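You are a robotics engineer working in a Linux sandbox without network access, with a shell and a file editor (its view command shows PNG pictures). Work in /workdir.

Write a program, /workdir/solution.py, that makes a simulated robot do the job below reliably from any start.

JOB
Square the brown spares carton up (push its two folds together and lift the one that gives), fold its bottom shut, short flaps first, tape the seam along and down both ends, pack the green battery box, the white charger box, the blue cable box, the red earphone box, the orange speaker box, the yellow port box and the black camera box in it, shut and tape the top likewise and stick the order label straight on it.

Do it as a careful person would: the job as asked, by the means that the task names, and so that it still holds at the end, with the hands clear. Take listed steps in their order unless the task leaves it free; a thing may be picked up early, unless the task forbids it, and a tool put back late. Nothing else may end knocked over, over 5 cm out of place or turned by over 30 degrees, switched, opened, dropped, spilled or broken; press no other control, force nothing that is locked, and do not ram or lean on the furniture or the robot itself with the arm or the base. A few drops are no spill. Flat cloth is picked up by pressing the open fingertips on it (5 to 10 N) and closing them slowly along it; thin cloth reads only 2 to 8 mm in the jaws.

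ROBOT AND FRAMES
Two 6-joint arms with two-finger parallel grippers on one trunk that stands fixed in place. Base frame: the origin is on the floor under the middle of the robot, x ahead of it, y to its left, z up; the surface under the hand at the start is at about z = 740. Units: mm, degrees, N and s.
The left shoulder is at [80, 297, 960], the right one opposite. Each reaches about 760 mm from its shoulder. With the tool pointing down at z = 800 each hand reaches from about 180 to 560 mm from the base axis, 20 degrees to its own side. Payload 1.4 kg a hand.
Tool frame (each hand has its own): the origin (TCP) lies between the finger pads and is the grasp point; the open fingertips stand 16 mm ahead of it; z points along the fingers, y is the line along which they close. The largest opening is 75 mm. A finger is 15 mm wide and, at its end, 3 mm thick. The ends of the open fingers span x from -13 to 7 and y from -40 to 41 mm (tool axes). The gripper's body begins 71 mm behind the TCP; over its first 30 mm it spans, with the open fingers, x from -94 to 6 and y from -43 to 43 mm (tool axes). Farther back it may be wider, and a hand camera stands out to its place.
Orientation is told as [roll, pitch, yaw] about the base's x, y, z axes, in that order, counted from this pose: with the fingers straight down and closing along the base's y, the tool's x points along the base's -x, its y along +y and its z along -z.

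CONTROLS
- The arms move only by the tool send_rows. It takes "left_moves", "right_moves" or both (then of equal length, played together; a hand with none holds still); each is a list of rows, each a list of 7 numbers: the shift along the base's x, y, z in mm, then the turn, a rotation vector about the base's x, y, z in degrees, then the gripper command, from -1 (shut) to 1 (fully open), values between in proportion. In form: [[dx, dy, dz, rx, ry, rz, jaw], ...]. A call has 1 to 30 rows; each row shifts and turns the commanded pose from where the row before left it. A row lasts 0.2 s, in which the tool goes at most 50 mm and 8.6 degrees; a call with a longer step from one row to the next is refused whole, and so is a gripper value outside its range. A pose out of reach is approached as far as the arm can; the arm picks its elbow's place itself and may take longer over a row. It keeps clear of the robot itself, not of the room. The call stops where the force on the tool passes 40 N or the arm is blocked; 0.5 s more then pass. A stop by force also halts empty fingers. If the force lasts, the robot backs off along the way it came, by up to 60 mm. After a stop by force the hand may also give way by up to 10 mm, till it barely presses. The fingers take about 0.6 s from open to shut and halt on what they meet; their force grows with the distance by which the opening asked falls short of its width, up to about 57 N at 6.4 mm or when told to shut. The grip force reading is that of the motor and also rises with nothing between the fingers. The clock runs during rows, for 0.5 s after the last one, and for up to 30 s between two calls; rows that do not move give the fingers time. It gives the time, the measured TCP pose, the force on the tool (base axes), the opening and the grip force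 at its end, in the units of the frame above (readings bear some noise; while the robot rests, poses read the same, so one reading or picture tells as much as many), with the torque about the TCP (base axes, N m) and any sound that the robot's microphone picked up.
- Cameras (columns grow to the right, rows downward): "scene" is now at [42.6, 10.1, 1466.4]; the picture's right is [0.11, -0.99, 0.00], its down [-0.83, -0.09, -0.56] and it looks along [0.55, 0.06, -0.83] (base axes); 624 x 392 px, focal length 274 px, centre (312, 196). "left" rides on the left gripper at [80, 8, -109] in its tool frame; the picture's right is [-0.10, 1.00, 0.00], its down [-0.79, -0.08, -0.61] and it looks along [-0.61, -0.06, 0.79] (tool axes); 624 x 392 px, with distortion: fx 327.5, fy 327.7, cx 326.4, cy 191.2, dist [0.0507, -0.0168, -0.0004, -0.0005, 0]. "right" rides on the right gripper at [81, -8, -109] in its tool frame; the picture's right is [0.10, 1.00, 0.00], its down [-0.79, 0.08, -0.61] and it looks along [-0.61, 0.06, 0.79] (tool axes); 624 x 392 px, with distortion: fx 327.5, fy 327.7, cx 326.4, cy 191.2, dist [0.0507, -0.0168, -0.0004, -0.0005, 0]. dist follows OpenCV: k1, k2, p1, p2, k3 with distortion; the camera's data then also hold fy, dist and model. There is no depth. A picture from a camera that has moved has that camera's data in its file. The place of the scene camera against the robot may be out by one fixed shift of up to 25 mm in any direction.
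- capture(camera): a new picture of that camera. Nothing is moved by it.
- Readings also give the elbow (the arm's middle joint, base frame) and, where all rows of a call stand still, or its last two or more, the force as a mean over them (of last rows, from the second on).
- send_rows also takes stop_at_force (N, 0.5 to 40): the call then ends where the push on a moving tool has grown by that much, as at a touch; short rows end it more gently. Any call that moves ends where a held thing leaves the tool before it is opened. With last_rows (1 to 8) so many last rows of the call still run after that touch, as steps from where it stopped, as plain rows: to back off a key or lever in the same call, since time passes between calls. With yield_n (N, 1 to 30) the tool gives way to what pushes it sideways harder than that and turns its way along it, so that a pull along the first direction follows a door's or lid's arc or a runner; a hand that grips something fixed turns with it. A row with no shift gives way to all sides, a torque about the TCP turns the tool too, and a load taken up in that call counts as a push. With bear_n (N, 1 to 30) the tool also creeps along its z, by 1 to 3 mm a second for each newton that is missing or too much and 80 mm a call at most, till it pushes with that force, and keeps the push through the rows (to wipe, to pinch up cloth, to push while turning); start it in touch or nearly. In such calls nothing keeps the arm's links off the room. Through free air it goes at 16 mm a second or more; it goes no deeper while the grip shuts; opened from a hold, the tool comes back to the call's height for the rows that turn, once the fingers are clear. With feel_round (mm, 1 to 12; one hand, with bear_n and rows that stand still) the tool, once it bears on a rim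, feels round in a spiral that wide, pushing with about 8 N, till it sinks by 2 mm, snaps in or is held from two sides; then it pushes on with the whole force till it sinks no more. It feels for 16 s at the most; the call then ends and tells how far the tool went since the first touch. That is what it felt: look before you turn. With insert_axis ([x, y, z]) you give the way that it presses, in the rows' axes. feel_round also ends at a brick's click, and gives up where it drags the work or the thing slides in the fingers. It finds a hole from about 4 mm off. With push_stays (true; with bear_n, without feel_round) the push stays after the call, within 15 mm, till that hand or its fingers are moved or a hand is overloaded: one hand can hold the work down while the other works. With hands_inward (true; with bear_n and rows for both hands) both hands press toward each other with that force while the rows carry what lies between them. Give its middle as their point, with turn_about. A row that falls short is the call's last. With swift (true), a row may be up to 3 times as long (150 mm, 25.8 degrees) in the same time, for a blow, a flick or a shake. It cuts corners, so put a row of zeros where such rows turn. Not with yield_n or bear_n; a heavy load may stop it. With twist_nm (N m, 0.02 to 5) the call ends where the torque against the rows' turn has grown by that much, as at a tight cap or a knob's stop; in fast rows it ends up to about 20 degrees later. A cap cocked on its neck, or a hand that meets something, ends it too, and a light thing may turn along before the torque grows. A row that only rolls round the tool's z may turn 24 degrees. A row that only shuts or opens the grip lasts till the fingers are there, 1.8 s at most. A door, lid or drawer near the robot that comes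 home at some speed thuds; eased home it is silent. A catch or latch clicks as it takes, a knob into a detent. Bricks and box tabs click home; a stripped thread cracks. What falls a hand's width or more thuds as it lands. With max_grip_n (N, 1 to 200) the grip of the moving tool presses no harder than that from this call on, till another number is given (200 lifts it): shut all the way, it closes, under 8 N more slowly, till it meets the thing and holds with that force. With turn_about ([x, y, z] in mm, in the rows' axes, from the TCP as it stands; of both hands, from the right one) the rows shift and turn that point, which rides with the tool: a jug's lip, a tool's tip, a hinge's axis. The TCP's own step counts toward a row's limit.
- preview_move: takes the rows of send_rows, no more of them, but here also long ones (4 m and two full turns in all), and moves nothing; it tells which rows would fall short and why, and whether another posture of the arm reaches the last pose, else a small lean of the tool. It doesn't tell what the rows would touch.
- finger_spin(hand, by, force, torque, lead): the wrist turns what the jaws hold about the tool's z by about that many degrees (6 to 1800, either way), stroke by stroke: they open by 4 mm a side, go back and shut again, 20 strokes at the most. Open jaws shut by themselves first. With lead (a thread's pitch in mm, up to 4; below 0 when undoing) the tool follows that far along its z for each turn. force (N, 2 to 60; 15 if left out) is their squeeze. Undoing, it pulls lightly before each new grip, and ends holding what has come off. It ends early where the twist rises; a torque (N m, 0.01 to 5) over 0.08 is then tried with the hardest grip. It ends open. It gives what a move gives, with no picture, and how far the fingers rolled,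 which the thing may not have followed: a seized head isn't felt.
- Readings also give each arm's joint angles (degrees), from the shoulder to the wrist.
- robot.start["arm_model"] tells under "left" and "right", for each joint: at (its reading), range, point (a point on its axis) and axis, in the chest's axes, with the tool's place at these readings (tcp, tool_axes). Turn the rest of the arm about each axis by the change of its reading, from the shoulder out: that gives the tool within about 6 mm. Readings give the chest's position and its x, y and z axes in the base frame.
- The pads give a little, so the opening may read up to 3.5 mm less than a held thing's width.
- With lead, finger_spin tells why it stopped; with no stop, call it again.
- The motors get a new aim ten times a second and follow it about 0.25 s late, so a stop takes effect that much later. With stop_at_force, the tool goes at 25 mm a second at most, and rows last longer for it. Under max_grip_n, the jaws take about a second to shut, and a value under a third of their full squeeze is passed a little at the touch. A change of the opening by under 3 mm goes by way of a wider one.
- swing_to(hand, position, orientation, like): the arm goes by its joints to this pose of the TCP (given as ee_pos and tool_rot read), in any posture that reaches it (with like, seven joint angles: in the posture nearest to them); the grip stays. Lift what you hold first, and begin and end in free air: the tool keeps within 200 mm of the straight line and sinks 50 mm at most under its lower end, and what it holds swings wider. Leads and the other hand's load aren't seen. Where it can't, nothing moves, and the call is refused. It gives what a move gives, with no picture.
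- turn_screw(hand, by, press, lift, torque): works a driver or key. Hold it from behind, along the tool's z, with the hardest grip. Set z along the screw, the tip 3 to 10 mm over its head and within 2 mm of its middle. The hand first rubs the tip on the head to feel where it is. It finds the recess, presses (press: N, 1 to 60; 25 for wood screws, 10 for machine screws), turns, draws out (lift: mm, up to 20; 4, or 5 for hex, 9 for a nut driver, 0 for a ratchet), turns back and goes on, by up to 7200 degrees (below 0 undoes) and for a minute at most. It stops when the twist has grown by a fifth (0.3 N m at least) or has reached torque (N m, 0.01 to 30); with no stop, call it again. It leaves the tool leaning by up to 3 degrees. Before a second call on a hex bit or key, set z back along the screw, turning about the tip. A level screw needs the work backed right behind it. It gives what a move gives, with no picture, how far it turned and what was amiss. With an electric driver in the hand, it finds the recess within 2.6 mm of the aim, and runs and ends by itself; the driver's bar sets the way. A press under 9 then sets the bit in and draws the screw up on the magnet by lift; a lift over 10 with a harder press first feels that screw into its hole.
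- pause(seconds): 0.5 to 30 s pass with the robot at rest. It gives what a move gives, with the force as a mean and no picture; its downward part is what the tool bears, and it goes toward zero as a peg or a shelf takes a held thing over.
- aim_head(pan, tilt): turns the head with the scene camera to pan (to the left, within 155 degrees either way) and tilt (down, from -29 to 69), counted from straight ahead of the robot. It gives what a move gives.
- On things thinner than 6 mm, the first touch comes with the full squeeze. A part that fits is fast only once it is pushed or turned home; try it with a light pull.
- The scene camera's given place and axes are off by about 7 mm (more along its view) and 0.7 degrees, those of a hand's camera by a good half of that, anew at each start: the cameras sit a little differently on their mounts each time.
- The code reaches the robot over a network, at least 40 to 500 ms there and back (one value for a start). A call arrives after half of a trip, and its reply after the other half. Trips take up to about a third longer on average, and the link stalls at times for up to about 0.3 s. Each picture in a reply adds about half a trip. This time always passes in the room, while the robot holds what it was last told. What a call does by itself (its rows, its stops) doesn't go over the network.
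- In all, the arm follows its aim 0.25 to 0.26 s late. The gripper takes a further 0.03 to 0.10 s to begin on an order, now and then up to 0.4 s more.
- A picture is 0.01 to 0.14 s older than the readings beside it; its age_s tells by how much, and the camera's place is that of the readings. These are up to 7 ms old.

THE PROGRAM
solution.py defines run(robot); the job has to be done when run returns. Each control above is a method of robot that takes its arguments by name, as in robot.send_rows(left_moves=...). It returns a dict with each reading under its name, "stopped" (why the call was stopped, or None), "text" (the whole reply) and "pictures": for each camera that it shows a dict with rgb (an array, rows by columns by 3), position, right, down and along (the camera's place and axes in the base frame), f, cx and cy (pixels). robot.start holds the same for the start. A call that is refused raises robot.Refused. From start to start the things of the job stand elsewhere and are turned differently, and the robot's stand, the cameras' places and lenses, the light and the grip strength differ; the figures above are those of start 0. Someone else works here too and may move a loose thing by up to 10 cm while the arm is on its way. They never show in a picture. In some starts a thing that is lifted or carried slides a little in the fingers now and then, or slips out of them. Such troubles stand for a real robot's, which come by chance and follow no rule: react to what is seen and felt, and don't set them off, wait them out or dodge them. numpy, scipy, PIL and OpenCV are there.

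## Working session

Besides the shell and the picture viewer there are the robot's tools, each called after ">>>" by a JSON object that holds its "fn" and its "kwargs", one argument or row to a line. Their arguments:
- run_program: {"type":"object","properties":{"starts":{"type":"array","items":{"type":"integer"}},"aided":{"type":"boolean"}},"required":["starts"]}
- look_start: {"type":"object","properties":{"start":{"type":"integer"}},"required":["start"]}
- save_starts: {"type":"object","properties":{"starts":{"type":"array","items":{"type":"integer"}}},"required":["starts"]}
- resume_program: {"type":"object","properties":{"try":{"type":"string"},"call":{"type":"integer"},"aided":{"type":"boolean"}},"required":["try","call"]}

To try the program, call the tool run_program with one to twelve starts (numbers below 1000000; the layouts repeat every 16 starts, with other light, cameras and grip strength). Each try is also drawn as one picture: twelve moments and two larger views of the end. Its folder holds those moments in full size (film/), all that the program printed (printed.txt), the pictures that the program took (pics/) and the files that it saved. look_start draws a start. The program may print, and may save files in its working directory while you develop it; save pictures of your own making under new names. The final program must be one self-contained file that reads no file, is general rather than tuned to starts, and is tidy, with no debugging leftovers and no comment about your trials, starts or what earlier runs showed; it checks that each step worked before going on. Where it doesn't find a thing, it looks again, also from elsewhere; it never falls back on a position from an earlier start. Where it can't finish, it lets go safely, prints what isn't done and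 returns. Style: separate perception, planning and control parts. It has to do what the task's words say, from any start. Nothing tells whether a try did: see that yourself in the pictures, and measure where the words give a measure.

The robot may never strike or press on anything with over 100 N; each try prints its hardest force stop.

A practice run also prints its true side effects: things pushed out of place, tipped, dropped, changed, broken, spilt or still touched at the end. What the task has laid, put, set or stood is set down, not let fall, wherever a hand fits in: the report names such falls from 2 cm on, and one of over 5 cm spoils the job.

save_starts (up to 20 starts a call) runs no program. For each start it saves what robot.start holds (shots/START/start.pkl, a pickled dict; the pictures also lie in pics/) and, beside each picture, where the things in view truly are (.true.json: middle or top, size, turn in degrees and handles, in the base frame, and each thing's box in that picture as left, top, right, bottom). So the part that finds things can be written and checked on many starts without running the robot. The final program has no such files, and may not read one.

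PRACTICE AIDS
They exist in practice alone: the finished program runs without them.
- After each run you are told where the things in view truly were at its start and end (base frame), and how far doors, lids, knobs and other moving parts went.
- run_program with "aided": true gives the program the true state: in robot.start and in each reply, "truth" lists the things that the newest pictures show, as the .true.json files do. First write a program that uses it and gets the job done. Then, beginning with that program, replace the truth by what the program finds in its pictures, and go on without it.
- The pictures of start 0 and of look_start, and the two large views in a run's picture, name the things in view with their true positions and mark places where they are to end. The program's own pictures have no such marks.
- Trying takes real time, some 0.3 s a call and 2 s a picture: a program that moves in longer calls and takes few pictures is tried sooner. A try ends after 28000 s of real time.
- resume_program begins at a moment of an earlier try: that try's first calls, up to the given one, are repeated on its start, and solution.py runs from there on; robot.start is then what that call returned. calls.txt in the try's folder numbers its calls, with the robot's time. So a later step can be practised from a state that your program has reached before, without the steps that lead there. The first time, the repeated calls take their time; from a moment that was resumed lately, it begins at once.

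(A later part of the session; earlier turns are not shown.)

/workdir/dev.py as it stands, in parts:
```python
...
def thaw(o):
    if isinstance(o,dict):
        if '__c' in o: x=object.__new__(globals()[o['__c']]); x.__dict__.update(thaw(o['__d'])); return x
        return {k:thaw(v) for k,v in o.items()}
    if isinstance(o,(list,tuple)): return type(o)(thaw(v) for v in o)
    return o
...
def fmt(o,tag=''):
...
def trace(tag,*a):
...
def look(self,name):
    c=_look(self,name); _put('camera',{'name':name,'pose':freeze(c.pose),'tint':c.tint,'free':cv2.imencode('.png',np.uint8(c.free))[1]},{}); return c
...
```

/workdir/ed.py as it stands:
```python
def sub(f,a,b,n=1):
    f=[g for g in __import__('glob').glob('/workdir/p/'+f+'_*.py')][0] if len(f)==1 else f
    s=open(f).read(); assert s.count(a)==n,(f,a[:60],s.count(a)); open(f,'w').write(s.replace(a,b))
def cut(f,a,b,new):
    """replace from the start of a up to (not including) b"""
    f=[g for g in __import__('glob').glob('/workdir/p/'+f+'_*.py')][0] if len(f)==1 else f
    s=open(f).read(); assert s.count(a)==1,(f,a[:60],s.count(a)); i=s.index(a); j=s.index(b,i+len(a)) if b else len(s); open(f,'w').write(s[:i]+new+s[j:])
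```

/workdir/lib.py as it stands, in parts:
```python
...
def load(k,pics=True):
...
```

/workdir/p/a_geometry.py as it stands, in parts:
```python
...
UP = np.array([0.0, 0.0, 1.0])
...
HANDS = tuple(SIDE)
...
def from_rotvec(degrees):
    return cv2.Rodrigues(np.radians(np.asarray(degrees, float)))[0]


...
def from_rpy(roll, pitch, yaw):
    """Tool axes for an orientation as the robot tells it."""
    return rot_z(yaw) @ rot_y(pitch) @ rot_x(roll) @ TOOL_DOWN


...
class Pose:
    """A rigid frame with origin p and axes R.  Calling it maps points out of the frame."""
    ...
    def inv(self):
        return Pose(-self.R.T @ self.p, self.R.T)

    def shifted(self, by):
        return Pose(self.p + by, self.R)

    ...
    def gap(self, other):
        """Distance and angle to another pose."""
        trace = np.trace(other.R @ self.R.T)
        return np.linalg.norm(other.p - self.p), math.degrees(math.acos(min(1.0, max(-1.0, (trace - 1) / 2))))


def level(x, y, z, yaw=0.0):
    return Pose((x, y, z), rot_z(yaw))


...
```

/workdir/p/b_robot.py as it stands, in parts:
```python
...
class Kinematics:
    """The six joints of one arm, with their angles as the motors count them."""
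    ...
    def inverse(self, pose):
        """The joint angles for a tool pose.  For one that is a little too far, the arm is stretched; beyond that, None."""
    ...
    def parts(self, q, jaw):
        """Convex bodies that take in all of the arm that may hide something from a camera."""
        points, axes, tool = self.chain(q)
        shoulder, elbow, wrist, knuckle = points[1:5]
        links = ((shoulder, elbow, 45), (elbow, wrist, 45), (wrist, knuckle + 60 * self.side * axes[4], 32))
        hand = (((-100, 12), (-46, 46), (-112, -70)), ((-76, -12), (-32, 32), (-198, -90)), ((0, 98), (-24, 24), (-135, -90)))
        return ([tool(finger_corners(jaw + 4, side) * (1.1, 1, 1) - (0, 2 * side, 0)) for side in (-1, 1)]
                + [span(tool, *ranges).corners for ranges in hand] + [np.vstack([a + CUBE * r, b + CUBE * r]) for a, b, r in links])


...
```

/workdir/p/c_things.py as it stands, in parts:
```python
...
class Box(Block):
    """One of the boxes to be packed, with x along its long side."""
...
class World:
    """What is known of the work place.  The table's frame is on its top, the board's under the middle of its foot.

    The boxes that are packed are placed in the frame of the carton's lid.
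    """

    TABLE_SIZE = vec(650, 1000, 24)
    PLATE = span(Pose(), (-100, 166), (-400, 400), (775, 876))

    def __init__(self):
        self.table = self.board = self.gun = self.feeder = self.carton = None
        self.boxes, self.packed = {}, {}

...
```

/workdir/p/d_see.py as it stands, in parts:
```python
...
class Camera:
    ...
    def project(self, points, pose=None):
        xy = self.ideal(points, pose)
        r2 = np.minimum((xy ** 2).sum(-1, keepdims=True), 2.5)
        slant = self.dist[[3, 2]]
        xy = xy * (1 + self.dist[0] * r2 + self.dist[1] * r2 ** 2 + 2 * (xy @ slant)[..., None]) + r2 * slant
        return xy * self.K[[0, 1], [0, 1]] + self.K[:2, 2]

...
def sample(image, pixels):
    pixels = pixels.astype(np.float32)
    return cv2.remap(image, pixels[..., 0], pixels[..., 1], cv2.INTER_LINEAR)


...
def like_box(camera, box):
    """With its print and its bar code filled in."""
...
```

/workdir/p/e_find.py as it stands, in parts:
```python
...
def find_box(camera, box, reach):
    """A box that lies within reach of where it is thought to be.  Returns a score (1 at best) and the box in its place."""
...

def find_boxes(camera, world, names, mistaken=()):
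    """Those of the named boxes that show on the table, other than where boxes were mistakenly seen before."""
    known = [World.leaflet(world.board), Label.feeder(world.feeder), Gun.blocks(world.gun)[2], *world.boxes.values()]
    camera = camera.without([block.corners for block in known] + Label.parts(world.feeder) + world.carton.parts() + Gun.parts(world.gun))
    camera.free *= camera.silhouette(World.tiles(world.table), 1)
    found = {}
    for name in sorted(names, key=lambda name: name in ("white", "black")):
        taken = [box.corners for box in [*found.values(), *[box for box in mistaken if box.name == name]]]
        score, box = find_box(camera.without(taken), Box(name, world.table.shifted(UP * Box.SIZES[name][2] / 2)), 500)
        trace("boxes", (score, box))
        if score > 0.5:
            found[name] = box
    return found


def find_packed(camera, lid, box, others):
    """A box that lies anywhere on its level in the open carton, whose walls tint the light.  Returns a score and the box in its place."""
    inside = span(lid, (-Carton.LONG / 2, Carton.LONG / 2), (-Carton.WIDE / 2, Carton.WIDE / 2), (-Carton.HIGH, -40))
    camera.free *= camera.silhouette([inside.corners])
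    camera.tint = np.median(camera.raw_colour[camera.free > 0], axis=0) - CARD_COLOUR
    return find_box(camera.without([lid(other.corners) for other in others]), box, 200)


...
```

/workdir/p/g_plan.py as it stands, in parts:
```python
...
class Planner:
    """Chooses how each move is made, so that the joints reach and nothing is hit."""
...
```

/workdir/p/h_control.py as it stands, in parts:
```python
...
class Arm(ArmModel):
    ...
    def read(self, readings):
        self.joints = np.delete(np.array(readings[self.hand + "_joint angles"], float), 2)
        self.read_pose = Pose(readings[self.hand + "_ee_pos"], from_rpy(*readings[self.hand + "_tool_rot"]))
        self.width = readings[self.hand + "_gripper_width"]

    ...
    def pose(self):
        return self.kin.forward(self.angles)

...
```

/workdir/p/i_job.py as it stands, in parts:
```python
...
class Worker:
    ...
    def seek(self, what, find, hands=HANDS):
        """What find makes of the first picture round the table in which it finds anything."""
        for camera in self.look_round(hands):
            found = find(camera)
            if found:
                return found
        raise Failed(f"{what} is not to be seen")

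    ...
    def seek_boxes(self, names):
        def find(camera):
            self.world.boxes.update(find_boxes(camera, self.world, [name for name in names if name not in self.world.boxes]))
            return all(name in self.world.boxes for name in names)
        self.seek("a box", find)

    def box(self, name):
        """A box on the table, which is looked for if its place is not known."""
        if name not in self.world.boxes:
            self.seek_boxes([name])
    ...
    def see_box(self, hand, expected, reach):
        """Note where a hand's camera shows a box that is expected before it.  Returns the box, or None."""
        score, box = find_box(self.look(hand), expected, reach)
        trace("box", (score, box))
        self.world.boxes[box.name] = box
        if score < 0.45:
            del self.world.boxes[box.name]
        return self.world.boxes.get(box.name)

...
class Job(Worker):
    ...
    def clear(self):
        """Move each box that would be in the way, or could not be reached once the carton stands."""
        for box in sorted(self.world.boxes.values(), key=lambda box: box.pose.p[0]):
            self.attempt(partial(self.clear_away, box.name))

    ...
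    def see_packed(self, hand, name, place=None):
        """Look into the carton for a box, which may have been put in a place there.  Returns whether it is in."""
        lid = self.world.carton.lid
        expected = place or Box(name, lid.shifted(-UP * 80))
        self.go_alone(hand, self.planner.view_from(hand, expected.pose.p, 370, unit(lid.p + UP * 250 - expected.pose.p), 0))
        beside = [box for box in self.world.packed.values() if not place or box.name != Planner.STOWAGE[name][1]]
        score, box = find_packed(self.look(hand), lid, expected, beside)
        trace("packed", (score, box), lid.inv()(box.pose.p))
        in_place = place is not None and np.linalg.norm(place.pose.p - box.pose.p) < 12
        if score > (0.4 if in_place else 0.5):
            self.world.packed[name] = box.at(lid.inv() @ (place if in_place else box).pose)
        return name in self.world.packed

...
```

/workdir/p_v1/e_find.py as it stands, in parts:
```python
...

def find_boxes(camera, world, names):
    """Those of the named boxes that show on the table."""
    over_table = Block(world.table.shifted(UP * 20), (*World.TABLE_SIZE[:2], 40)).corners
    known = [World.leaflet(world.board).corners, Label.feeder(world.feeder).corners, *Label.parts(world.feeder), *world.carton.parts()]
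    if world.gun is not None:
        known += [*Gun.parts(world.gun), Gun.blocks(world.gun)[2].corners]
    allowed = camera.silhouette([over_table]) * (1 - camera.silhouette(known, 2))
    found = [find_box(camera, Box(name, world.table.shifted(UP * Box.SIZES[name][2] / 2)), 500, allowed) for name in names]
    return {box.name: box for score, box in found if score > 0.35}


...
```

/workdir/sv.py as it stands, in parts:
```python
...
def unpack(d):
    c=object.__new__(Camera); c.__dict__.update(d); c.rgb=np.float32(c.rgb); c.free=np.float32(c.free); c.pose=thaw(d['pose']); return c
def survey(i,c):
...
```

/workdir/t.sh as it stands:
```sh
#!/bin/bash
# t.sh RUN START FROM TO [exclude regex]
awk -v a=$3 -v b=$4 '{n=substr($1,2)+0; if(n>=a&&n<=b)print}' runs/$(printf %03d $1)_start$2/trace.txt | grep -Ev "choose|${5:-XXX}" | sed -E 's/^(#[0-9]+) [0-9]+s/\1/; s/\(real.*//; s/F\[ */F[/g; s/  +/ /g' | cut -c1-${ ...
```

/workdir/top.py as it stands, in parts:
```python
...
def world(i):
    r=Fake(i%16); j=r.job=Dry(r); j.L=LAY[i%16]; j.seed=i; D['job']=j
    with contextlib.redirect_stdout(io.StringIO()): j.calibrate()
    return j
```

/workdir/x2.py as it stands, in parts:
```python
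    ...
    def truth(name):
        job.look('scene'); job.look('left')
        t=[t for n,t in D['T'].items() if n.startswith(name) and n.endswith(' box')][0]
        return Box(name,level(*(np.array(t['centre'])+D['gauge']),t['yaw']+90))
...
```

```bash
cd /workdir && cat > x1.py <<'E'
from sv import *
ims=[]
for k in ('36_6','47_30'):
    o=pickle.load(open('cache/%s.pkl'%k,'rb')); c=unpack(o['scene'][0]); 
    with contextlib.redirect_stdout(None): w=survey(k,c)
    b=w.boxes['black']; T=[t for q,t in c.truth.items() if q.startswith('black')][0]
    tb=Box('black',level(*T['centre'],T['yaw']+90))
    print(k,find_box(c,b,30)[0],find_box(c,tb,30)[0],w.table.inv()(b.pose.p).round(),sample(c.colour,c.project(np.array([[b.top,tb.top]]))).round(2))
    im=c.rgb.astype(np.uint8).copy(); L=like_box(c,b)
    for x in (b,tb): cv2.polylines(im,[cv2.convexHull(np.int32(c.project(x.corners)))],True,(255,0,0),1)
    ims.append(np.hstack([im,np.dstack([np.uint8(L*255)]*3)]))
o=pickle.load(open('cache/51_36.pkl','rb'))
for n,name,d,lid in o['packed']:
    if name=='black':
        c=unpack(d); lid=thaw(lid); s,b=find_packed(c,lid,Box('black',lid.shifted(-UP*60)),[]); print(n,s,sample(c.colour,c.project(np.array([[b.top+(10,10,0)]]))).round(2))
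        ims.append(np.hstack([c.rgb.astype(np.uint8),np.dstack([np.uint8(like_box(c,b)*255)]*3)]))
cv2.imwrite('pics/o.png',np.vstack(ims)[...,::-1])
E
OMP_NUM_THREADS=1 timeout 200 python3 x1.py
```

```text
Traceback (most recent call last):
  File "/workdir/x1.py", line 6, in <module>
    b=w.boxes['black']; T=[t for q,t in c.truth.items() if q.startswith('black')][0]
      ~~~~~~~^^^^^^^^^
KeyError: 'black'
```

View /workdir/pics/o.png

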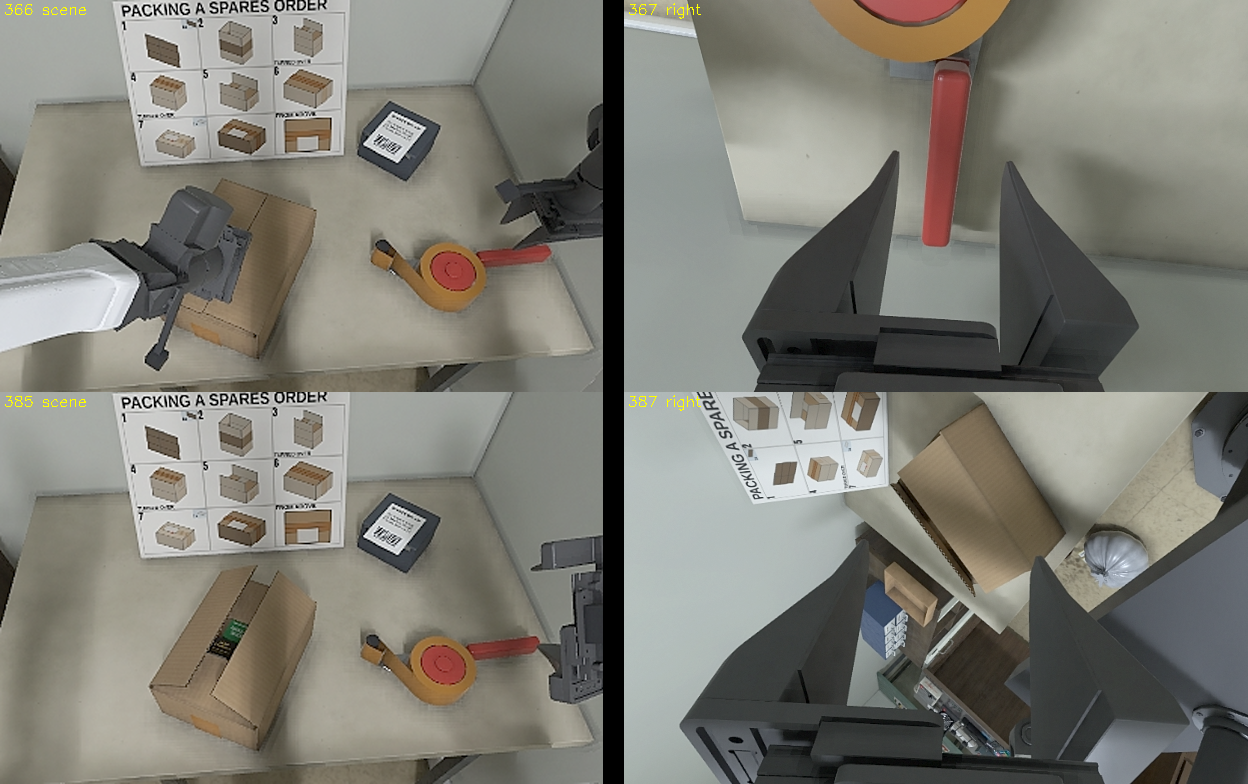

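```bash
cd /workdir && sed -i "s/b=w.boxes\['black'\]/b=find_boxes(c,w,['black'])['black']/" x1.py && OMP_NUM_THREADS=1 timeout 200 python3 x1.py
```

```text
36_6 0.69998699426651 0.6765497326850891 [-192. -471.   11.] [[[-0.   0.2 -0.6]
  [-0.1  0.1 -0.2]]]
47_30 0.7326743602752686 0.6673493981361389 [-193. -429.   11.] [[[-0.1  0.2 -0.6]
  [ 0.  -0.1 -0.6]]]
323 0.5255370140075684 [[[ 0.  -0.2  0.2]]]
333 0.7004818916320801 [[[ 0.  -0.2  0.1]]]
```

View /workdir/pics/o.png

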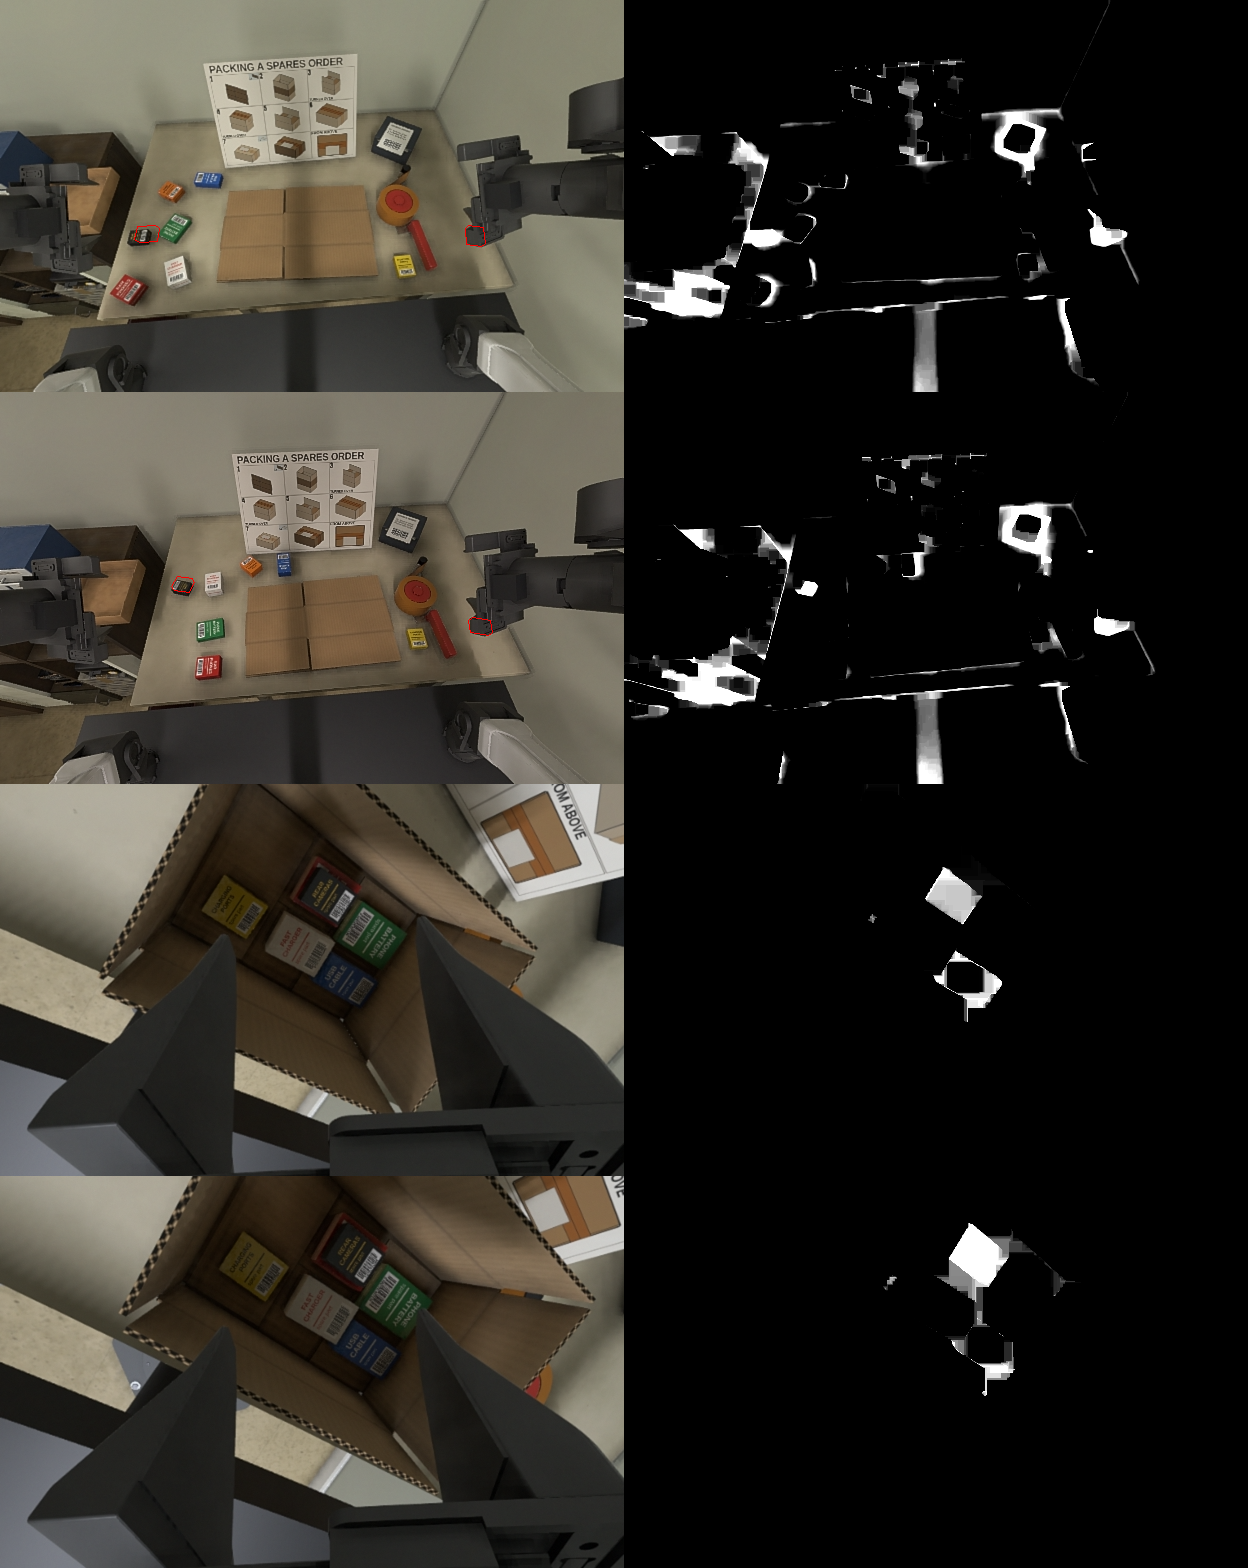

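```bash
cd /workdir && cat > e1.py <<'E'
from ed import *
sub('b','((0, 98), (-24, 24), (-135, -90)))','((0, 108), (-32, 32), (-145, -85)))')
sub('i','''        beside = [box for box in self.world.packed.values() if not place or box.name != Planner.STOWAGE[name][1]]
        score, box = find_packed(self.look(hand), lid, expected, beside)
''','''        score, box = find_packed(self.look(hand), lid, expected, [] if place else self.world.packed.values())
''')
sub('i','(0.4 if in_place else 0.5)','(0.4 if in_place else 0.53)')
sub('c','''    The boxes that are packed are placed in the frame of the carton's lid.
''','''    The boxes that are packed are placed in the frame of the carton's lid.  Those that are missed were not where they had been seen.
''')
sub('c','self.boxes, self.packed = {}, {}','self.boxes, self.packed, self.missed = {}, {}, []')
sub('e','''def find_boxes(camera, world, names, mistaken=()):
    """Those of the named boxes that show on the table, other than where boxes were mistakenly seen before."""''','''def find_boxes(camera, world, names):
    """Those of the named boxes that show on the table, other than where they were missed."""''')
sub('e','for box in mistaken if','for box in world.missed if')
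sub('i','''        self.seek("a box", find)
''','''        try:
            self.seek("a box", find)
        finally:
            self.world.missed.clear()
''')
sub('i','''        if score < 0.45:
            del self.world.boxes[box.name]
''','''        if score < 0.4:
            del self.world.boxes[box.name]
            self.world.missed.append(expected)
''')
E
PYTHONPATH=. python3 e1.py; sed -n 1,200p dev.py
```

```text
# ---------------------------------------------------------------- dev only
import pickle, traceback, signal, time, os
np.set_printoptions(precision=1,suppress=True,linewidth=200)
class Watchdog(BaseException): pass
class Enough(BaseException): pass
D={'t0':time.time(),'gauge':np.zeros(3),'T':{},'n':globals().get('N0',0),'job':None,'f':None,'out':None,'time':0}
def _dog():
    def bite(*a): raise Watchdog('cpu')
    try: signal.signal(signal.SIGPROF,bite); signal.setitimer(signal.ITIMER_PROF,90,5)
    except ValueError: pass
    if time.time()-D['t0']>LIMIT: raise Watchdog('real time')
def freeze(o):
    if isinstance(o,dict): return {k:freeze(v) for k,v in o.items() if k not in('robot','planner')}
    if isinstance(o,(list,tuple)): return type(o)(freeze(v) for v in o)
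    if type(o).__name__ in globals() and hasattr(o,'__dict__'): return {'__c':type(o).__name__,'__d':freeze(o.__dict__)}
    return o
def thaw(o):
    if isinstance(o,dict):
        if '__c' in o: x=object.__new__(globals()[o['__c']]); x.__dict__.update(thaw(o['__d'])); return x
        return {k:thaw(v) for k,v in o.items()}
    if isinstance(o,(list,tuple)): return type(o)(thaw(v) for v in o)
    return o
def revive(state,robot):
    job=thaw(state); job.rig.robot=robot; job.arms=job.rig.arms; job.planner=Planner(job.world,job.arms); return job
def _put(name,kw,r):
    if D['f']: pickle.dump((D['n'],name,kw,r),D['f']); D['f'].flush()
KNOWN=('time_s','left_','right_','chest','head pan','left joints','right joints','stops so far')
class Logged:
    def __init__(s,robot): s._r=robot; s.start=robot.start; s.Refused=robot.Refused; s._log('start',{},robot.start)
    def _log(s,name,kw,r):
        d=dict(r); d['pictures']={c:dict(p,rgb=cv2.imencode('.png',p['rgb'])[1]) for c,p in r.get('pictures',{}).items()}; _put(name,kw,d)
        D['time']=r.get('time_s',D['time'])
        if name not in('capture','start'):
            D['T']={}; extra=[l for l in r['text'].split('\n') if not l.startswith(KNOWN)]
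            if extra: say('!!',' | '.join(extra)[:260],loud=any('heard: rip' not in e and 'heard: snap' not in e for e in extra))
        else:
            for t in r.get('truth') or []: D['T'][t['name'].replace('brown spares ','')]=t
    def __getattr__(s,name):
        fn=getattr(s._r,name)
        def call(**kw):
            D['n']+=1; _dog(); r=fn(**kw); s._log(name,kw,r); return r
        return call
def say(*a,loud=False):
    line='#%d %ds '%(D['n'],D['time'])+' '.join(a)
    if D['out']: D['out'].write(line+'\n'); D['out'].flush()
    if loud or not D['out']: print(line)
def true_carton(T):
    P=[];N=[]
    for n,t in T.items():
        w=n.split()
        if w[0]!='carton' or n in('carton inside','carton leaflet'): continue
        if len(w)==1: N.append(('front',0)); P.append(t['centre'])
        elif w[2]=='wall': N.append((w[1],0)); P.append(t['centre'])
        else: N.append((w[1],(1 if w[2]=='top' else -1)*(50.5 if w[1] in('front','back') else 47))); P.append(t['pivot'])
    if len(P)<3: return None
    a=np.mean([180-T[n]['now'] if 'back' in n else T[n]['now'] for n in ('carton back wall','carton left wall','carton right wall') if n in T] or [90])
    e=vec(-cos(a),sin(a),0); m=vec(sin(a),cos(a),0)
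    W={'front':-85*e-[0,1.75,0],'back':85*e+[0,1.75,0],'left':[120,0,0]+1.75*m,'right':[-120,0,0]-1.75*m}
    M=np.array([W[w]+[0,0,z] for w,z in N]); P=np.array(P,float)
    R=Rotation.align_vectors(P-P.mean(0),M-M.mean(0))[0].as_matrix()
    c=Carton(Pose(P.mean(0)-R@M.mean(0),R),a)
    c.named=' '.join(''.join(w[0] for w in n.split()[1:3])+'%.0f'%t['now'] for n,t in sorted(T.items(),key=lambda e:e[0].split()[::-1]) if n.endswith('flap') and abs(t['now'])>2.5)
    return c
def _err(P,name,per,dy):
    t=[t for n,t in D['T'].items() if n.startswith(name[0]) and n.endswith(name[1])]
    return '(e%d,%d,%d/%d)'%(*np.round(P.p-D['gauge']-t[0]['centre']),round(wrap(P.yaw-t[0]['yaw']-dy,per)))+('TILT%d'%t[0]['tilt'] if t[0].get('tilt',0)>4 else '') if t else '(?)'
def fmt(o,tag=''):
    if isinstance(o,str):
        if o in HANDS and tag not in('choose','route','slide') and D['job']: a=D['job'].arms[o]; return '%s(miss%s F%s w%.1f)'%(o[0].upper(),fmt(a.miss),a.push(),a.width)
        return o
    if isinstance(o,Box): return o.name[:3]+'%d,%d'%tuple(o.pose.p[:2])+_err(o.pose,(o.name,' box'),180,90)
    if isinstance(o,Carton):
        t=true_carton(D['T']); s='%s h%d Z%s a%d f%s'%(fmt(o.pose.p),o.lid.yaw,fmt(o.pose.R[:,2]),o.corner,fmt(o.flaps[o.upper]))
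        return s+(' TRUE e%s r%s a%d %s'%(fmt(o.pose.p-D['gauge']-t.pose.p),fmt(to_rotvec(o.pose.R@t.pose.R.T)),t.corner,t.named) if t else '')
    if isinstance(o,Pose): return '%s/%d'%(fmt(o.p),o.yaw)+(_err(o,('red','gun'),360,0) if tag=='gun' else _err(o,('order','label'),180,90) if tag=='label' else '')
    if isinstance(o,Calibration):
        g,tb,_,E=o.unpack(o.x); t=true_carton(D['T'])
        if t: D['gauge']=(Carton.lying(g,2.2).pose.p-t.pose.p)*[1,1,0]
        return 'gauge%s table%s '%(fmt(D['gauge']),fmt(tb.p))+' '.join('%s%s'%(E[h].offset,fmt(E[h].shift)) for h in HANDS)
    if isinstance(o,np.ndarray): return '['+','.join('%d'%round(v) for v in o.ravel())+']'
    if isinstance(o,(list,tuple)): return '('+' '.join(fmt(v,tag) for v in o)+')'
    if isinstance(o,(float,np.floating)): return '%.2f'%o if abs(o)<2 else '%.0f'%o
    return str(o)
def trace(tag,*a):
    if tag=='step':
        job,i,name=a; D['job']=job
        if i<FIRST or i in SKIP: return True
        _put('state',{'step':i,'job':freeze(job),'gauge':D['gauge']},{})
        if i>LAST: raise Enough()
        say('== %d'%i,name,'(real %d cpu %d)'%(time.time()-D['t0'],time.process_time())); return False
    if tag=='stroke':
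        lid=a[0]; A=D['job'].arms
        say(tag,a[1],*['%s%s F%s'%(h[0],fmt(lid.inv()(A[h].pose(A[h].aim.at))),lid.R.T@A[h].push()) for h in HANDS[::-1]]); tag=a[1]
    else: say(tag,*[fmt(o,tag) for o in a],loud=tag in('failed',))
    if tag in SNAP and D['job']:
        for c in SNAP[tag]: D['job'].look(c)
        t=true_carton(D['T'])
        if t: say('   snap %s h%d Z%s a%d %s'%(fmt(t.pose.p+D['gauge']),t.lid.yaw,fmt(t.pose.R[:,2]*57),t.corner,t.named))
_look=Worker.look
def look(self,name):
    c=_look(self,name); _put('camera',{'name':name,'pose':freeze(c.pose),'tint':c.tint,'free':cv2.imencode('.png',np.uint8(c.free))[1]},{}); return c
Worker.look=look
def run(robot):
    D['f']=open('log.pkl','wb'); D['out']=open('trace.txt','w'); D['t0']=time.time(); _dog(); robot=Logged(robot)
    if 'STATE' in globals(): S=pickle.loads(STATE); job=revive(S['job'],robot); D['gauge']=S['gauge']
    else: job=Job(robot)
    try: job.run()
    except Enough:
        if 'after' in globals(): after(job)
    except BaseException: say(traceback.format_exc()[-900:],loud=True)
    say('end real %d cpu %d'%(time.time()-D['t0'],time.process_time()),loud=True)
```

```bash
cd /workdir && for s in 34 35 36 37 38 39 42 47; do echo "-- $s"; grep -E 'squeezed|failed|overbent' runs/051_start$s/trace.txt | head -6 | cut -c1-150; done 2>/dev/null | head -50
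```

```text
-- 34
#55 120s squeezed L(miss[-2,9,3] F[ 0.8 -8.4 -4.9] w0.0) R(miss[5,7,5] F[0.5 4.6 0.7] w48.4)
#56 126s squeezed L(miss[-2,9,2] F[ 1.1 -8.  -3.8] w0.0) R(miss[0,-14,2] F[ 2.2  9.  -6.4] w48.8)
#58 136s squeezed L(miss[-2,8,2] F[ 1.1 -8.  -4.4] w0.0) R(miss[2,-14,3] F[ 2.1  8.9 -6.4] w48.8)
#59 141s failed stopped in row 22 (left hand): the arm was blocked (hand on something outside); the commanded pose is now the measured one
#74 166s squeezed L(miss[-3,8,3] F[ 1.3 -8.6 -5.7] w0.0) R(miss[7,9,5] F[-0.6  3.6  2.1] w47.8)
#75 172s squeezed L(miss[-4,8,2] F[ 1.1 -7.8 -3.5] w0.0) R(miss[22,11,17] F[-0.6  4.7 -4.3] w47.8)
-- 35
#91 205s squeezed L(miss[-3,2,-1] F[ 1.8 -5.8  0. ] w0.1) R(miss[0,-1,-1] F[-1.7  5.8  1.5] w48.6)
#92 212s squeezed L(miss[-2,0,-1] F[ 2.  -5.9 -2.3] w0.1) R(miss[0,-8,6] F[-0.5  7.5 -6. ] w48.6)
#93 213s squeezed L(miss[-1,1,0] F[ 1.2 -4.3 -0.8] w0.1) R(miss[1,-3,9] F[-0.3  5.6 -5.5] w48.2)
#94 214s squeezed L(miss[-5,9,-13] F[ 0.4 -4.2  3.2] w0.1) R(miss[-2,3,9] F[-0.3  4.8 -5.6] w48.2)
#95 217s squeezed L(miss[-5,1,-6] F[ 0.5 -1.4  2.1] w0.1) R(miss[-5,11,1] F[-0.5  0.5 -1. ] w48.3)
#97 224s overbent R(miss[-8,-9,2] F[ 1.3  1.9 -8.7] w47.9)
-- 36
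#63 141s squeezed L(miss[-2,6,2] F[-1.1 -7.8 -5. ] w0.0) R(miss[1,7,1] F[-0.6  3.   5.2] w47.8)
#64 147s squeezed L(miss[0,9,1] F[-1.5 -7.4 -2.9] w0.0) R(miss[-28,-36,-17] F[ 4.4 11.7 -1.3] w48.5)
#66 157s squeezed L(miss[3,11,2] F[-1.8 -7.7 -2.7] w0.0) R(miss[-26,-33,-15] F[ 4.2 11.2 -1.6] w48.7)
#67 162s failed stopped in row 22 (left hand): the arm was blocked (hand on something outside); the commanded pose is now the measured one
#82 189s squeezed L(miss[-1,6,2] F[-1.5 -7.  -2.6] w0.2) R(miss[4,7,2] F[0.  3.3 4.1] w48.7)
#83 195s squeezed L(miss[1,10,1] F[-1.  -7.8 -3.1] w0.2) R(miss[-27,-36,-16] F[ 4.5 11.5 -1.9] w49.5)
-- 37
#34 68s failed there is no room to lay the gun ready
#46 76s failed there is no room to lay the gun ready
#58 83s failed there is no room to lay the gun ready
#70 91s failed there is no room to lay the gun ready
-- 38
#39 93s squeezed L(miss[-3,8,1] F[ 0.5 -8.5 -5. ] w0.0) R(miss[6,11,5] F[-3.8  2.8  5.4] w48.4)
#40 99s squeezed L(miss[-3,8,0] F[ 0.4 -7.9 -3.7] w0.0) R(miss[11,-5,10] F[ 2.2  8.1 -6.5] w48.6)
#41 101s squeezed L(miss[-4,8,0] F[ 1.1 -7.6 -4.5] w0.0) R(miss[13,4,18] F[ 3.2  6.6 -7.8] w48.3)
#42 103s squeezed L(miss[-1,11,-6] F[ 0.4 -7.8 -1.9] w0.0) R(miss[16,4,24] F[ 4.9  7.6 -9.8] w48.2)
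#43 107s squeezed L(miss[-2,2,-3] F[-0.2 -2.1  2.1] w0.0) R(miss[14,19,21] F[-1.2  0.3 -2.9] w48.1)
#45 113s overbent R(miss[12,9,19] F[ 0.3  0.3 -7.7] w47.7)
-- 39
#59 119s squeezed L(miss[-1,8,3] F[-0.4 -7.5 -3. ] w0.0) R(miss[-4,10,-1] F[0.2 4.1 2.9] w48.1)
#60 125s squeezed L(miss[-2,7,2] F[-0.5 -6.7 -1.8] w0.0) R(miss[0,0,4] F[ 2.1  6.  -4.7] w48.1)
#61 126s squeezed L(miss[-2,6,2] F[-0.3 -5.6 -1.9] w0.0) R(miss[0,3,7] F[ 1.7  4.4 -4.6] w47.6)
#62 128s squeezed L(miss[-2,16,-14] F[-0.8 -6.7  0.5] w0.0) R(miss[1,4,9] F[ 1.9  4.5 -5.1] w47.6)
#63 131s squeezed L(miss[-4,-6,1] F[-0.5 -1.1  1.3] w0.0) R(miss[-1,10,1] F[ 0.7  1.3 -1.9] w47.3)
#65 137s overbent R(miss[-7,-7,4] F[ 1.7  1.4 -7.4] w47.4)
-- 42
#51 112s squeezed L(miss[-3,8,1] F[ 0.5 -7.9 -3.4] w0.0) R(miss[2,10,3] F[-1.4  3.8  2. ] w48.9)
#52 118s squeezed L(miss[-3,8,1] F[ 0.5 -7.5 -2.9] w0.0) R(miss[9,12,15] F[ 1.9  5.4 -6.3] w49.0)
#53 119s squeezed L(miss[-4,7,1] F[ 1.  -6.8 -3.3] w0.0) R(miss[7,12,13] F[ 0.3  3.4 -4. ] w48.9)
#54 121s squeezed L(miss[-5,6,-9] F[ 0.3 -5.5  1.2] w0.0) R(miss[9,14,21] F[ 2.9  4.8 -7.2] w49.0)
#55 124s squeezed L(miss[-5,-2,-3] F[-0.2 -1.1  2.3] w0.0) R(miss[3,14,10] F[-0.6  0.5 -2.4] w48.5)
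#57 131s overbent R(miss[1,-4,9] F[ 1.9  1.7 -7.3] w48.1)
-- 47
#59 126s squeezed L(miss[-9,7,0] F[ 2.6 -7.5 -3.1] w0.0) R(miss[-6,9,0] F[-1.3  4.1  1. ] w47.9)
#60 132s squeezed L(miss[-9,7,-1] F[ 3.  -7.7 -4.2] w0.0) R(miss[-6,6,0] F[-0.6  4.8 -3. ] w48.7)
```

```bash
cd /workdir && W=170 ./t.sh 051 36 56 100 'route|choose' | head -40; grep calibration runs/051_start36/trace.txt | cut -c1-200
```

```text
#29 71s calibration (6 6) 0.93 gauge[-6,4,0] table[518,-129,740] [-1.   0.1  0.6  2.1 -1.  -0.7][4,0,0] [-0.3 -0.5  0.4 -1.5 -0.7  2.6][-8,2,0]awk: fatal: cannot open file `runs/041_start36/trace.txt' for reading: No such file or directory
```

```bash
cd /workdir && W=170 ./t.sh 51 36 56 100 'route|choose' | head -40; python3 v.py 36 2>/dev/null; cat v.py | head -20; cat near.py
```

```text
#58 box (0.93 gre375,192(e-2,0,0/0))
#58 == 3 square the carton up 
#58 squaring (-25) (-20 24) [25,0,0] 15
#60 carton 1 0.87 0.91 [383,-94,748] h-110 Z[1,0,0] a2 f[0,0,0,0] TRUE e[-1,0,0] r[0,0,0] a2 
#62 down L(miss[-4,3,3] F[1. -1.5 -4.8] w0.0) R(miss[-4,-1,-1] F[0. 0.3 0.1] w47.7)
#63 squeezed L(miss[-2,6,2] F[-1.1 -7.8 -5. ] w0.0) R(miss[1,7,1] F[-0.6 3. 5.2] w47.8)
#64 squeezed L(miss[0,9,1] F[-1.5 -7.4 -2.9] w0.0) R(miss[-28,-36,-17] F[4.4 11.7 -1.3] w48.5)
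#66 squeezed L(miss[3,11,2] F[-1.8 -7.7 -2.7] w0.0) R(miss[-26,-33,-15] F[4.2 11.2 -1.6] w48.7)
#67 !! stopped in row 22 (left hand): the arm was blocked (hand on something outside); the commanded pose is now the measured one
#67 failed stopped in row 22 (left hand): the arm was blocked (hand on something outside); the commanded pose is now the measured one
#76 carton 3 0.91 0.58 [388,-86,747] h-109 Z[1,0,0] a2 f[0,0,0,0] TRUE e[-1,1,0] r[0,0,1] a2 
#77 gun 1 0.81 0.93 [394,-398,769]/5(e1,6,0/1)
#77 squaring (-25) (-20 24) [25,0,0] 18
#79 carton 1 0.87 0.91 [387,-87,748] h-110 Z[1,0,0] a2 f[0,0,0,0] TRUE e[-1,0,1] r[0,0,0] a2 
#81 down L(miss[-3,4,2] F[0.7 -1. -2.8] w0.2) R(miss[-3,-1,-1] F[0. 0.1 0.4] w48.7)
#82 squeezed L(miss[-1,6,2] F[-1.5 -7. -2.6] w0.2) R(miss[4,7,2] F[0. 3.3 4.1] w48.7)
#83 squeezed L(miss[1,10,1] F[-1. -7.8 -3.1] w0.2) R(miss[-27,-36,-16] F[4.5 11.5 -1.9] w49.5)
#85 squeezed L(miss[0,3,2] F[-2. -5.6 -0.8] w0.2) R(miss[9,14,10] F[1.6 3.3 -4.2] w48.9)
#86 squeezed L(miss[0,3,2] F[-1.5 -4.5 -0.7] w0.2) R(miss[7,13,6] F[0.9 2.1 -2.4] w49.1)
#87 squeezed L(miss[0,7,-7] F[-1.6 -5.4 0.5] w0.2) R(miss[9,13,9] F[1.4 2.4 -3.5] w48.6)
#88 squeezed L(miss[1,-2,4] F[-1.2 -1.7 1. ] w0.2) R(miss[2,6,1] F[0.6 1.6 -1.7] w49.0)
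#90 overbent R(miss[-5,-1,3] F[1.4 0.6 -6.7] w48.3)
#96 carton 3 0.88 0.54 [407,-24,828] h-108 Z[1,0,0] a92 f[0,0,0,0] TRUE e[-1,0,0] r[0,0,1] a93 
#96 == 4 stand the carton bottom up 
#98 carton 1 0.85 0.80 [407,-26,828] h-109 Z[1,0,0] a92 f[0,0,0,0] TRUE e[0,-1,0] r[0,0,0] a93 
#99 pinched L(miss[0,-2,-4] F[-2.8 -4.9 3. ] w0.0) R(miss[0,0,1] F[2. 6.3 1.2] w0.0)
#100 carried L(miss[-3,-2,0] F[0.5 -7.2 -0.5] w0.0) R(miss[1,2,3] F[-0.6 6.1 1.1] w0.0)
# usage: v.py run cols scale items...   item: callno | callno:crop(x0,y0,x1,y1) | all | scene | hands ; scene pictures are cropped by default
import sys; from lib import *
C=caps(load(sys.argv[1])); cols=int(sys.argv[2]); sc=float(sys.argv[3]); ims=[]; scrop=(130,40,530,300)
for it in sys.argv[4:]:
    if it.startswith('c='): scrop=tuple(map(int,it[2:].split(','))); continue
    k,*cr=it.split(':')
    if '-' in k: a,b=map(int,k.split('-')); sel=[c for c in C if a<=c[0]<=b]
    else: sel=[c for c in C if c[0]>0 and (k=='all' or c[1]==k or (k=='hands' and c[1]!='scene')) or str(c[0])==k]
    for n,c,cam,r in sel:
        im=cam.rgb; box=tuple(map(int,cr[0].split(','))) if cr else scrop if c=='scene' else None
        if box: im=im[box[1]:box[3],box[0]:box[2]]
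        f=sc*min(624/im.shape[1],392/im.shape[0]); im=cv2.resize(im,None,fx=f,fy=f,interpolation=cv2.INTER_CUBIC if f>1 else cv2.INTER_AREA)
        im=(255*(im/255.)**0.75).astype(np.uint8)
        cv2.putText(im,f'{n} {c}',(3,14),0,0.5,(255,255,0),1); ims.append(im)
save('o',tile(ims,cols)); print([(c[0],c[1][0]) for c in C] if not ims else len(ims))
# near.py RUN hand calls : estimated fingertip place and the nearest modelled things
import sys
from off import *
run,hand=sys.argv[1:3]; calls=[int(c) for c in sys.argv[3].split(',')]; S=states(run)
for n,fn,kw,r in load(run,False):
    if n in calls and fn=='send_rows':
        j=[j for j in S.values() if j.call<n][-1]; B={}
        for h in HANDS: q=np.delete(r[h+'_joint angles'],2); B[h]=j.arms[h].kin.balls(q,r[h+'_gripper_width']); B[h+'q']=q
        O=j.world.obstacles('table'); out=[]
        for o in O:
            d=[Solids([o]).clearance(b[None]) for b in B[hand]]; out.append((min(d),getattr(o,'name',fmt(o.pose.p)),int(np.argmin(d))))
        d=cdist(B['left'][:,:3],B['right'][:,:3])-B['left'][:,3:]-B['right'][:,3]; i,k=np.unravel_index(d.argmin(),d.shape)
        print(n,'q',fmt(B[hand+'q']),'tip',fmt(j.arms[hand].kin.forward(B[hand+'q'])(TIP)),'gauge',fmt(j.gauge),['%d %s b%d'%o for o in sorted(out)[:3]],'arms %d L%d R%d'%(d.min(),i,k))
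```

```bash
cd /workdir; cat > x1.py <<'E'
from off import *
import glob
# all blocked stops: commanded vs measured
for f in sorted(glob.glob('runs/0[3-5]*/trace.txt')):
    t=open(f).read()
    if 'blocked' not in t: continue
    run=f.split('/')[1]; run='%d_%s'%(int(run[:3]),run.split('start')[1])
    cmd={}
    try: L=list(load(run,False))
    except Exception as e: continue
    if any(fn=='start' and n>0 for n,fn,kw,r in L[:2]): continue
    for n,fn,kw,r in L:
        if fn=='start': cmd={h:Pose(r[h+'_ee_pos'],from_rpy(*r[h+'_tool_rot'])) for h in HANDS}
        if fn!='send_rows': continue
        st=r['stopped']; k=int(st.split('row ')[1].split()[0]) if st and 'row ' in st else 99
        hist={h:[] for h in HANDS}
        for h in HANDS:
            for row in kw.get(h+'_moves',[])[:k]: cmd[h]=Pose(cmd[h].p+row[:3],from_rotvec(row[3:6])@cmd[h].R); hist[h].append(cmd[h])
        if st and 'blocked' in st:
            h='left' if '(left' in st else 'right'; M=Pose(r[h+'_ee_pos'],from_rpy(*r[h+'_tool_rot']))
            print(run,n,h,'row',k,' '.join('%d/%d'%c.gap(M) for c in hist[h][-6:]),'dq',fmt(Kinematics(h).inverse(cmd[h])-np.delete(r[h+'_joint angles'],2)) if Kinematics(h).inverse(cmd[h]) is not None else '')
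        elif not st:
            for h in HANDS:
                g=cmd[h].gap(Pose(r[h+'_ee_pos'],from_rpy(*r[h+'_tool_rot'])))
                if g[0]>75: print('   ok',run,n,h,'%d/%d'%g)
        if st: break
E
OMP_NUM_THREADS=1 timeout 400 python3 x1.py | tail -30
```

```text
   ok 37_10 52 left 108/26
   ok 37_10 52 right 102/25
   ok 37_10 115 left 81/16
   ok 37_10 116 left 81/16
   ok 37_10 117 left 81/16
37_10 120 right row 5 29/4 33/4 41/4 51/4 62/4 dq [-5,7,3,-7,0,-1]
47_33 81 right row 11 125/25 148/31 148/31 148/31 148/31 148/31 dq [8,-1,1,9,-27,6]
   ok 51_34 57 left 107/23
   ok 51_34 57 right 100/21
51_34 59 left row 22 113/24 138/30 164/37 164/37 164/37 164/37 dq [11,0,2,6,-31,8]
   ok 51_36 65 left 116/22
   ok 51_36 65 right 84/19
51_36 67 left row 22 122/24 150/30 178/37 178/37 178/37 178/37 dq [11,0,1,1,-32,8]
```

```bash
cd /workdir && W=200 ./t.sh 51 47 72 130 'route' | head -30; W=200 ./t.sh 51 39 140 200 'route' | tail -12
```

```text
#73 carton 1 0.82 0.77 [448,-17,828] h-74 Z[1,0,0] a92 f[0,0,0,0] TRUE e[0,-2,0] r[0,0,0] a93 
#74 pinched L(miss[1,-1,3] F[5.5 -8.1 -2.1] w0.0) R(miss[-4,1,-2] F[-2.3 6. 0.6] w0.0)
#75 carried L(miss[1,-10,7] F[-0.2 -5.4 -0.8] w0.0) R(miss[-1,5,7] F[-0.4 6.8 -1.6] w0.0)
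#80 carton 3 0.72 0.52 [462,-13,876] h-66 Z[0,0,-1] a74 f[4,0,8,1] TRUE e[-1,17,-1] r[0,0,0] a61 
#82 carton 1 0.77 0.98 [464,-32,876] h-66 Z[0,0,-1] a61 f[1,0,0,1] TRUE e[1,-1,-1] r[0,0,0] a61 
#82 failed the carton has moved
#85 end real 164 cpu 4
#140 stroke over r[112,-1,8] F[-0.4 -1. 1.6] l[-45,21,7] F[0.5 0.1 -13.4]
#141 stroke over r[107,1,11] F[-0.3 -1. 1.3] l[-45,21,7] F[0.5 0.1 -13.4]
#142 !! heard: rip, rip
#142 stroke on r[90,0,9] F[-1. -0.9 -4.7] l[-45,21,7] F[0.4 0.1 -13.3]
#145 !! heard: rip, rip, rip, rip
#145 stroke along r[-104,2,8] F[-1.1 -0.8 -5.2] l[15,58,8] F[-1.3 0.7 -10.1]
#146 !! right hand out of reach, approached as far as the arm can: row 10 (row 10: the arm would meet the other arm; short by 4.0 mm and 1.0 degrees) | the left forearm leant on something, up to 7 N
#146 failed the right hand fell short of its way
#147 !! right hand out of reach, approached as far as the arm can: row 3 (row 3: the arm would meet the other arm; short by 9.0 mm and 1.0 degrees)
#148 !! right hand out of reach, approached as far as the arm can: row 1 (row 1: the arm would meet the other arm; short by 32.0 mm and 5.0 degrees)
#149 !! left hand out of reach, approached as far as the arm can: row 1 (row 1: the arm would meet the other arm; short by 9.0 mm and 2.0 degrees) | right hand out of reach, approached as far as the a
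#149 end real 292 cpu 8
```

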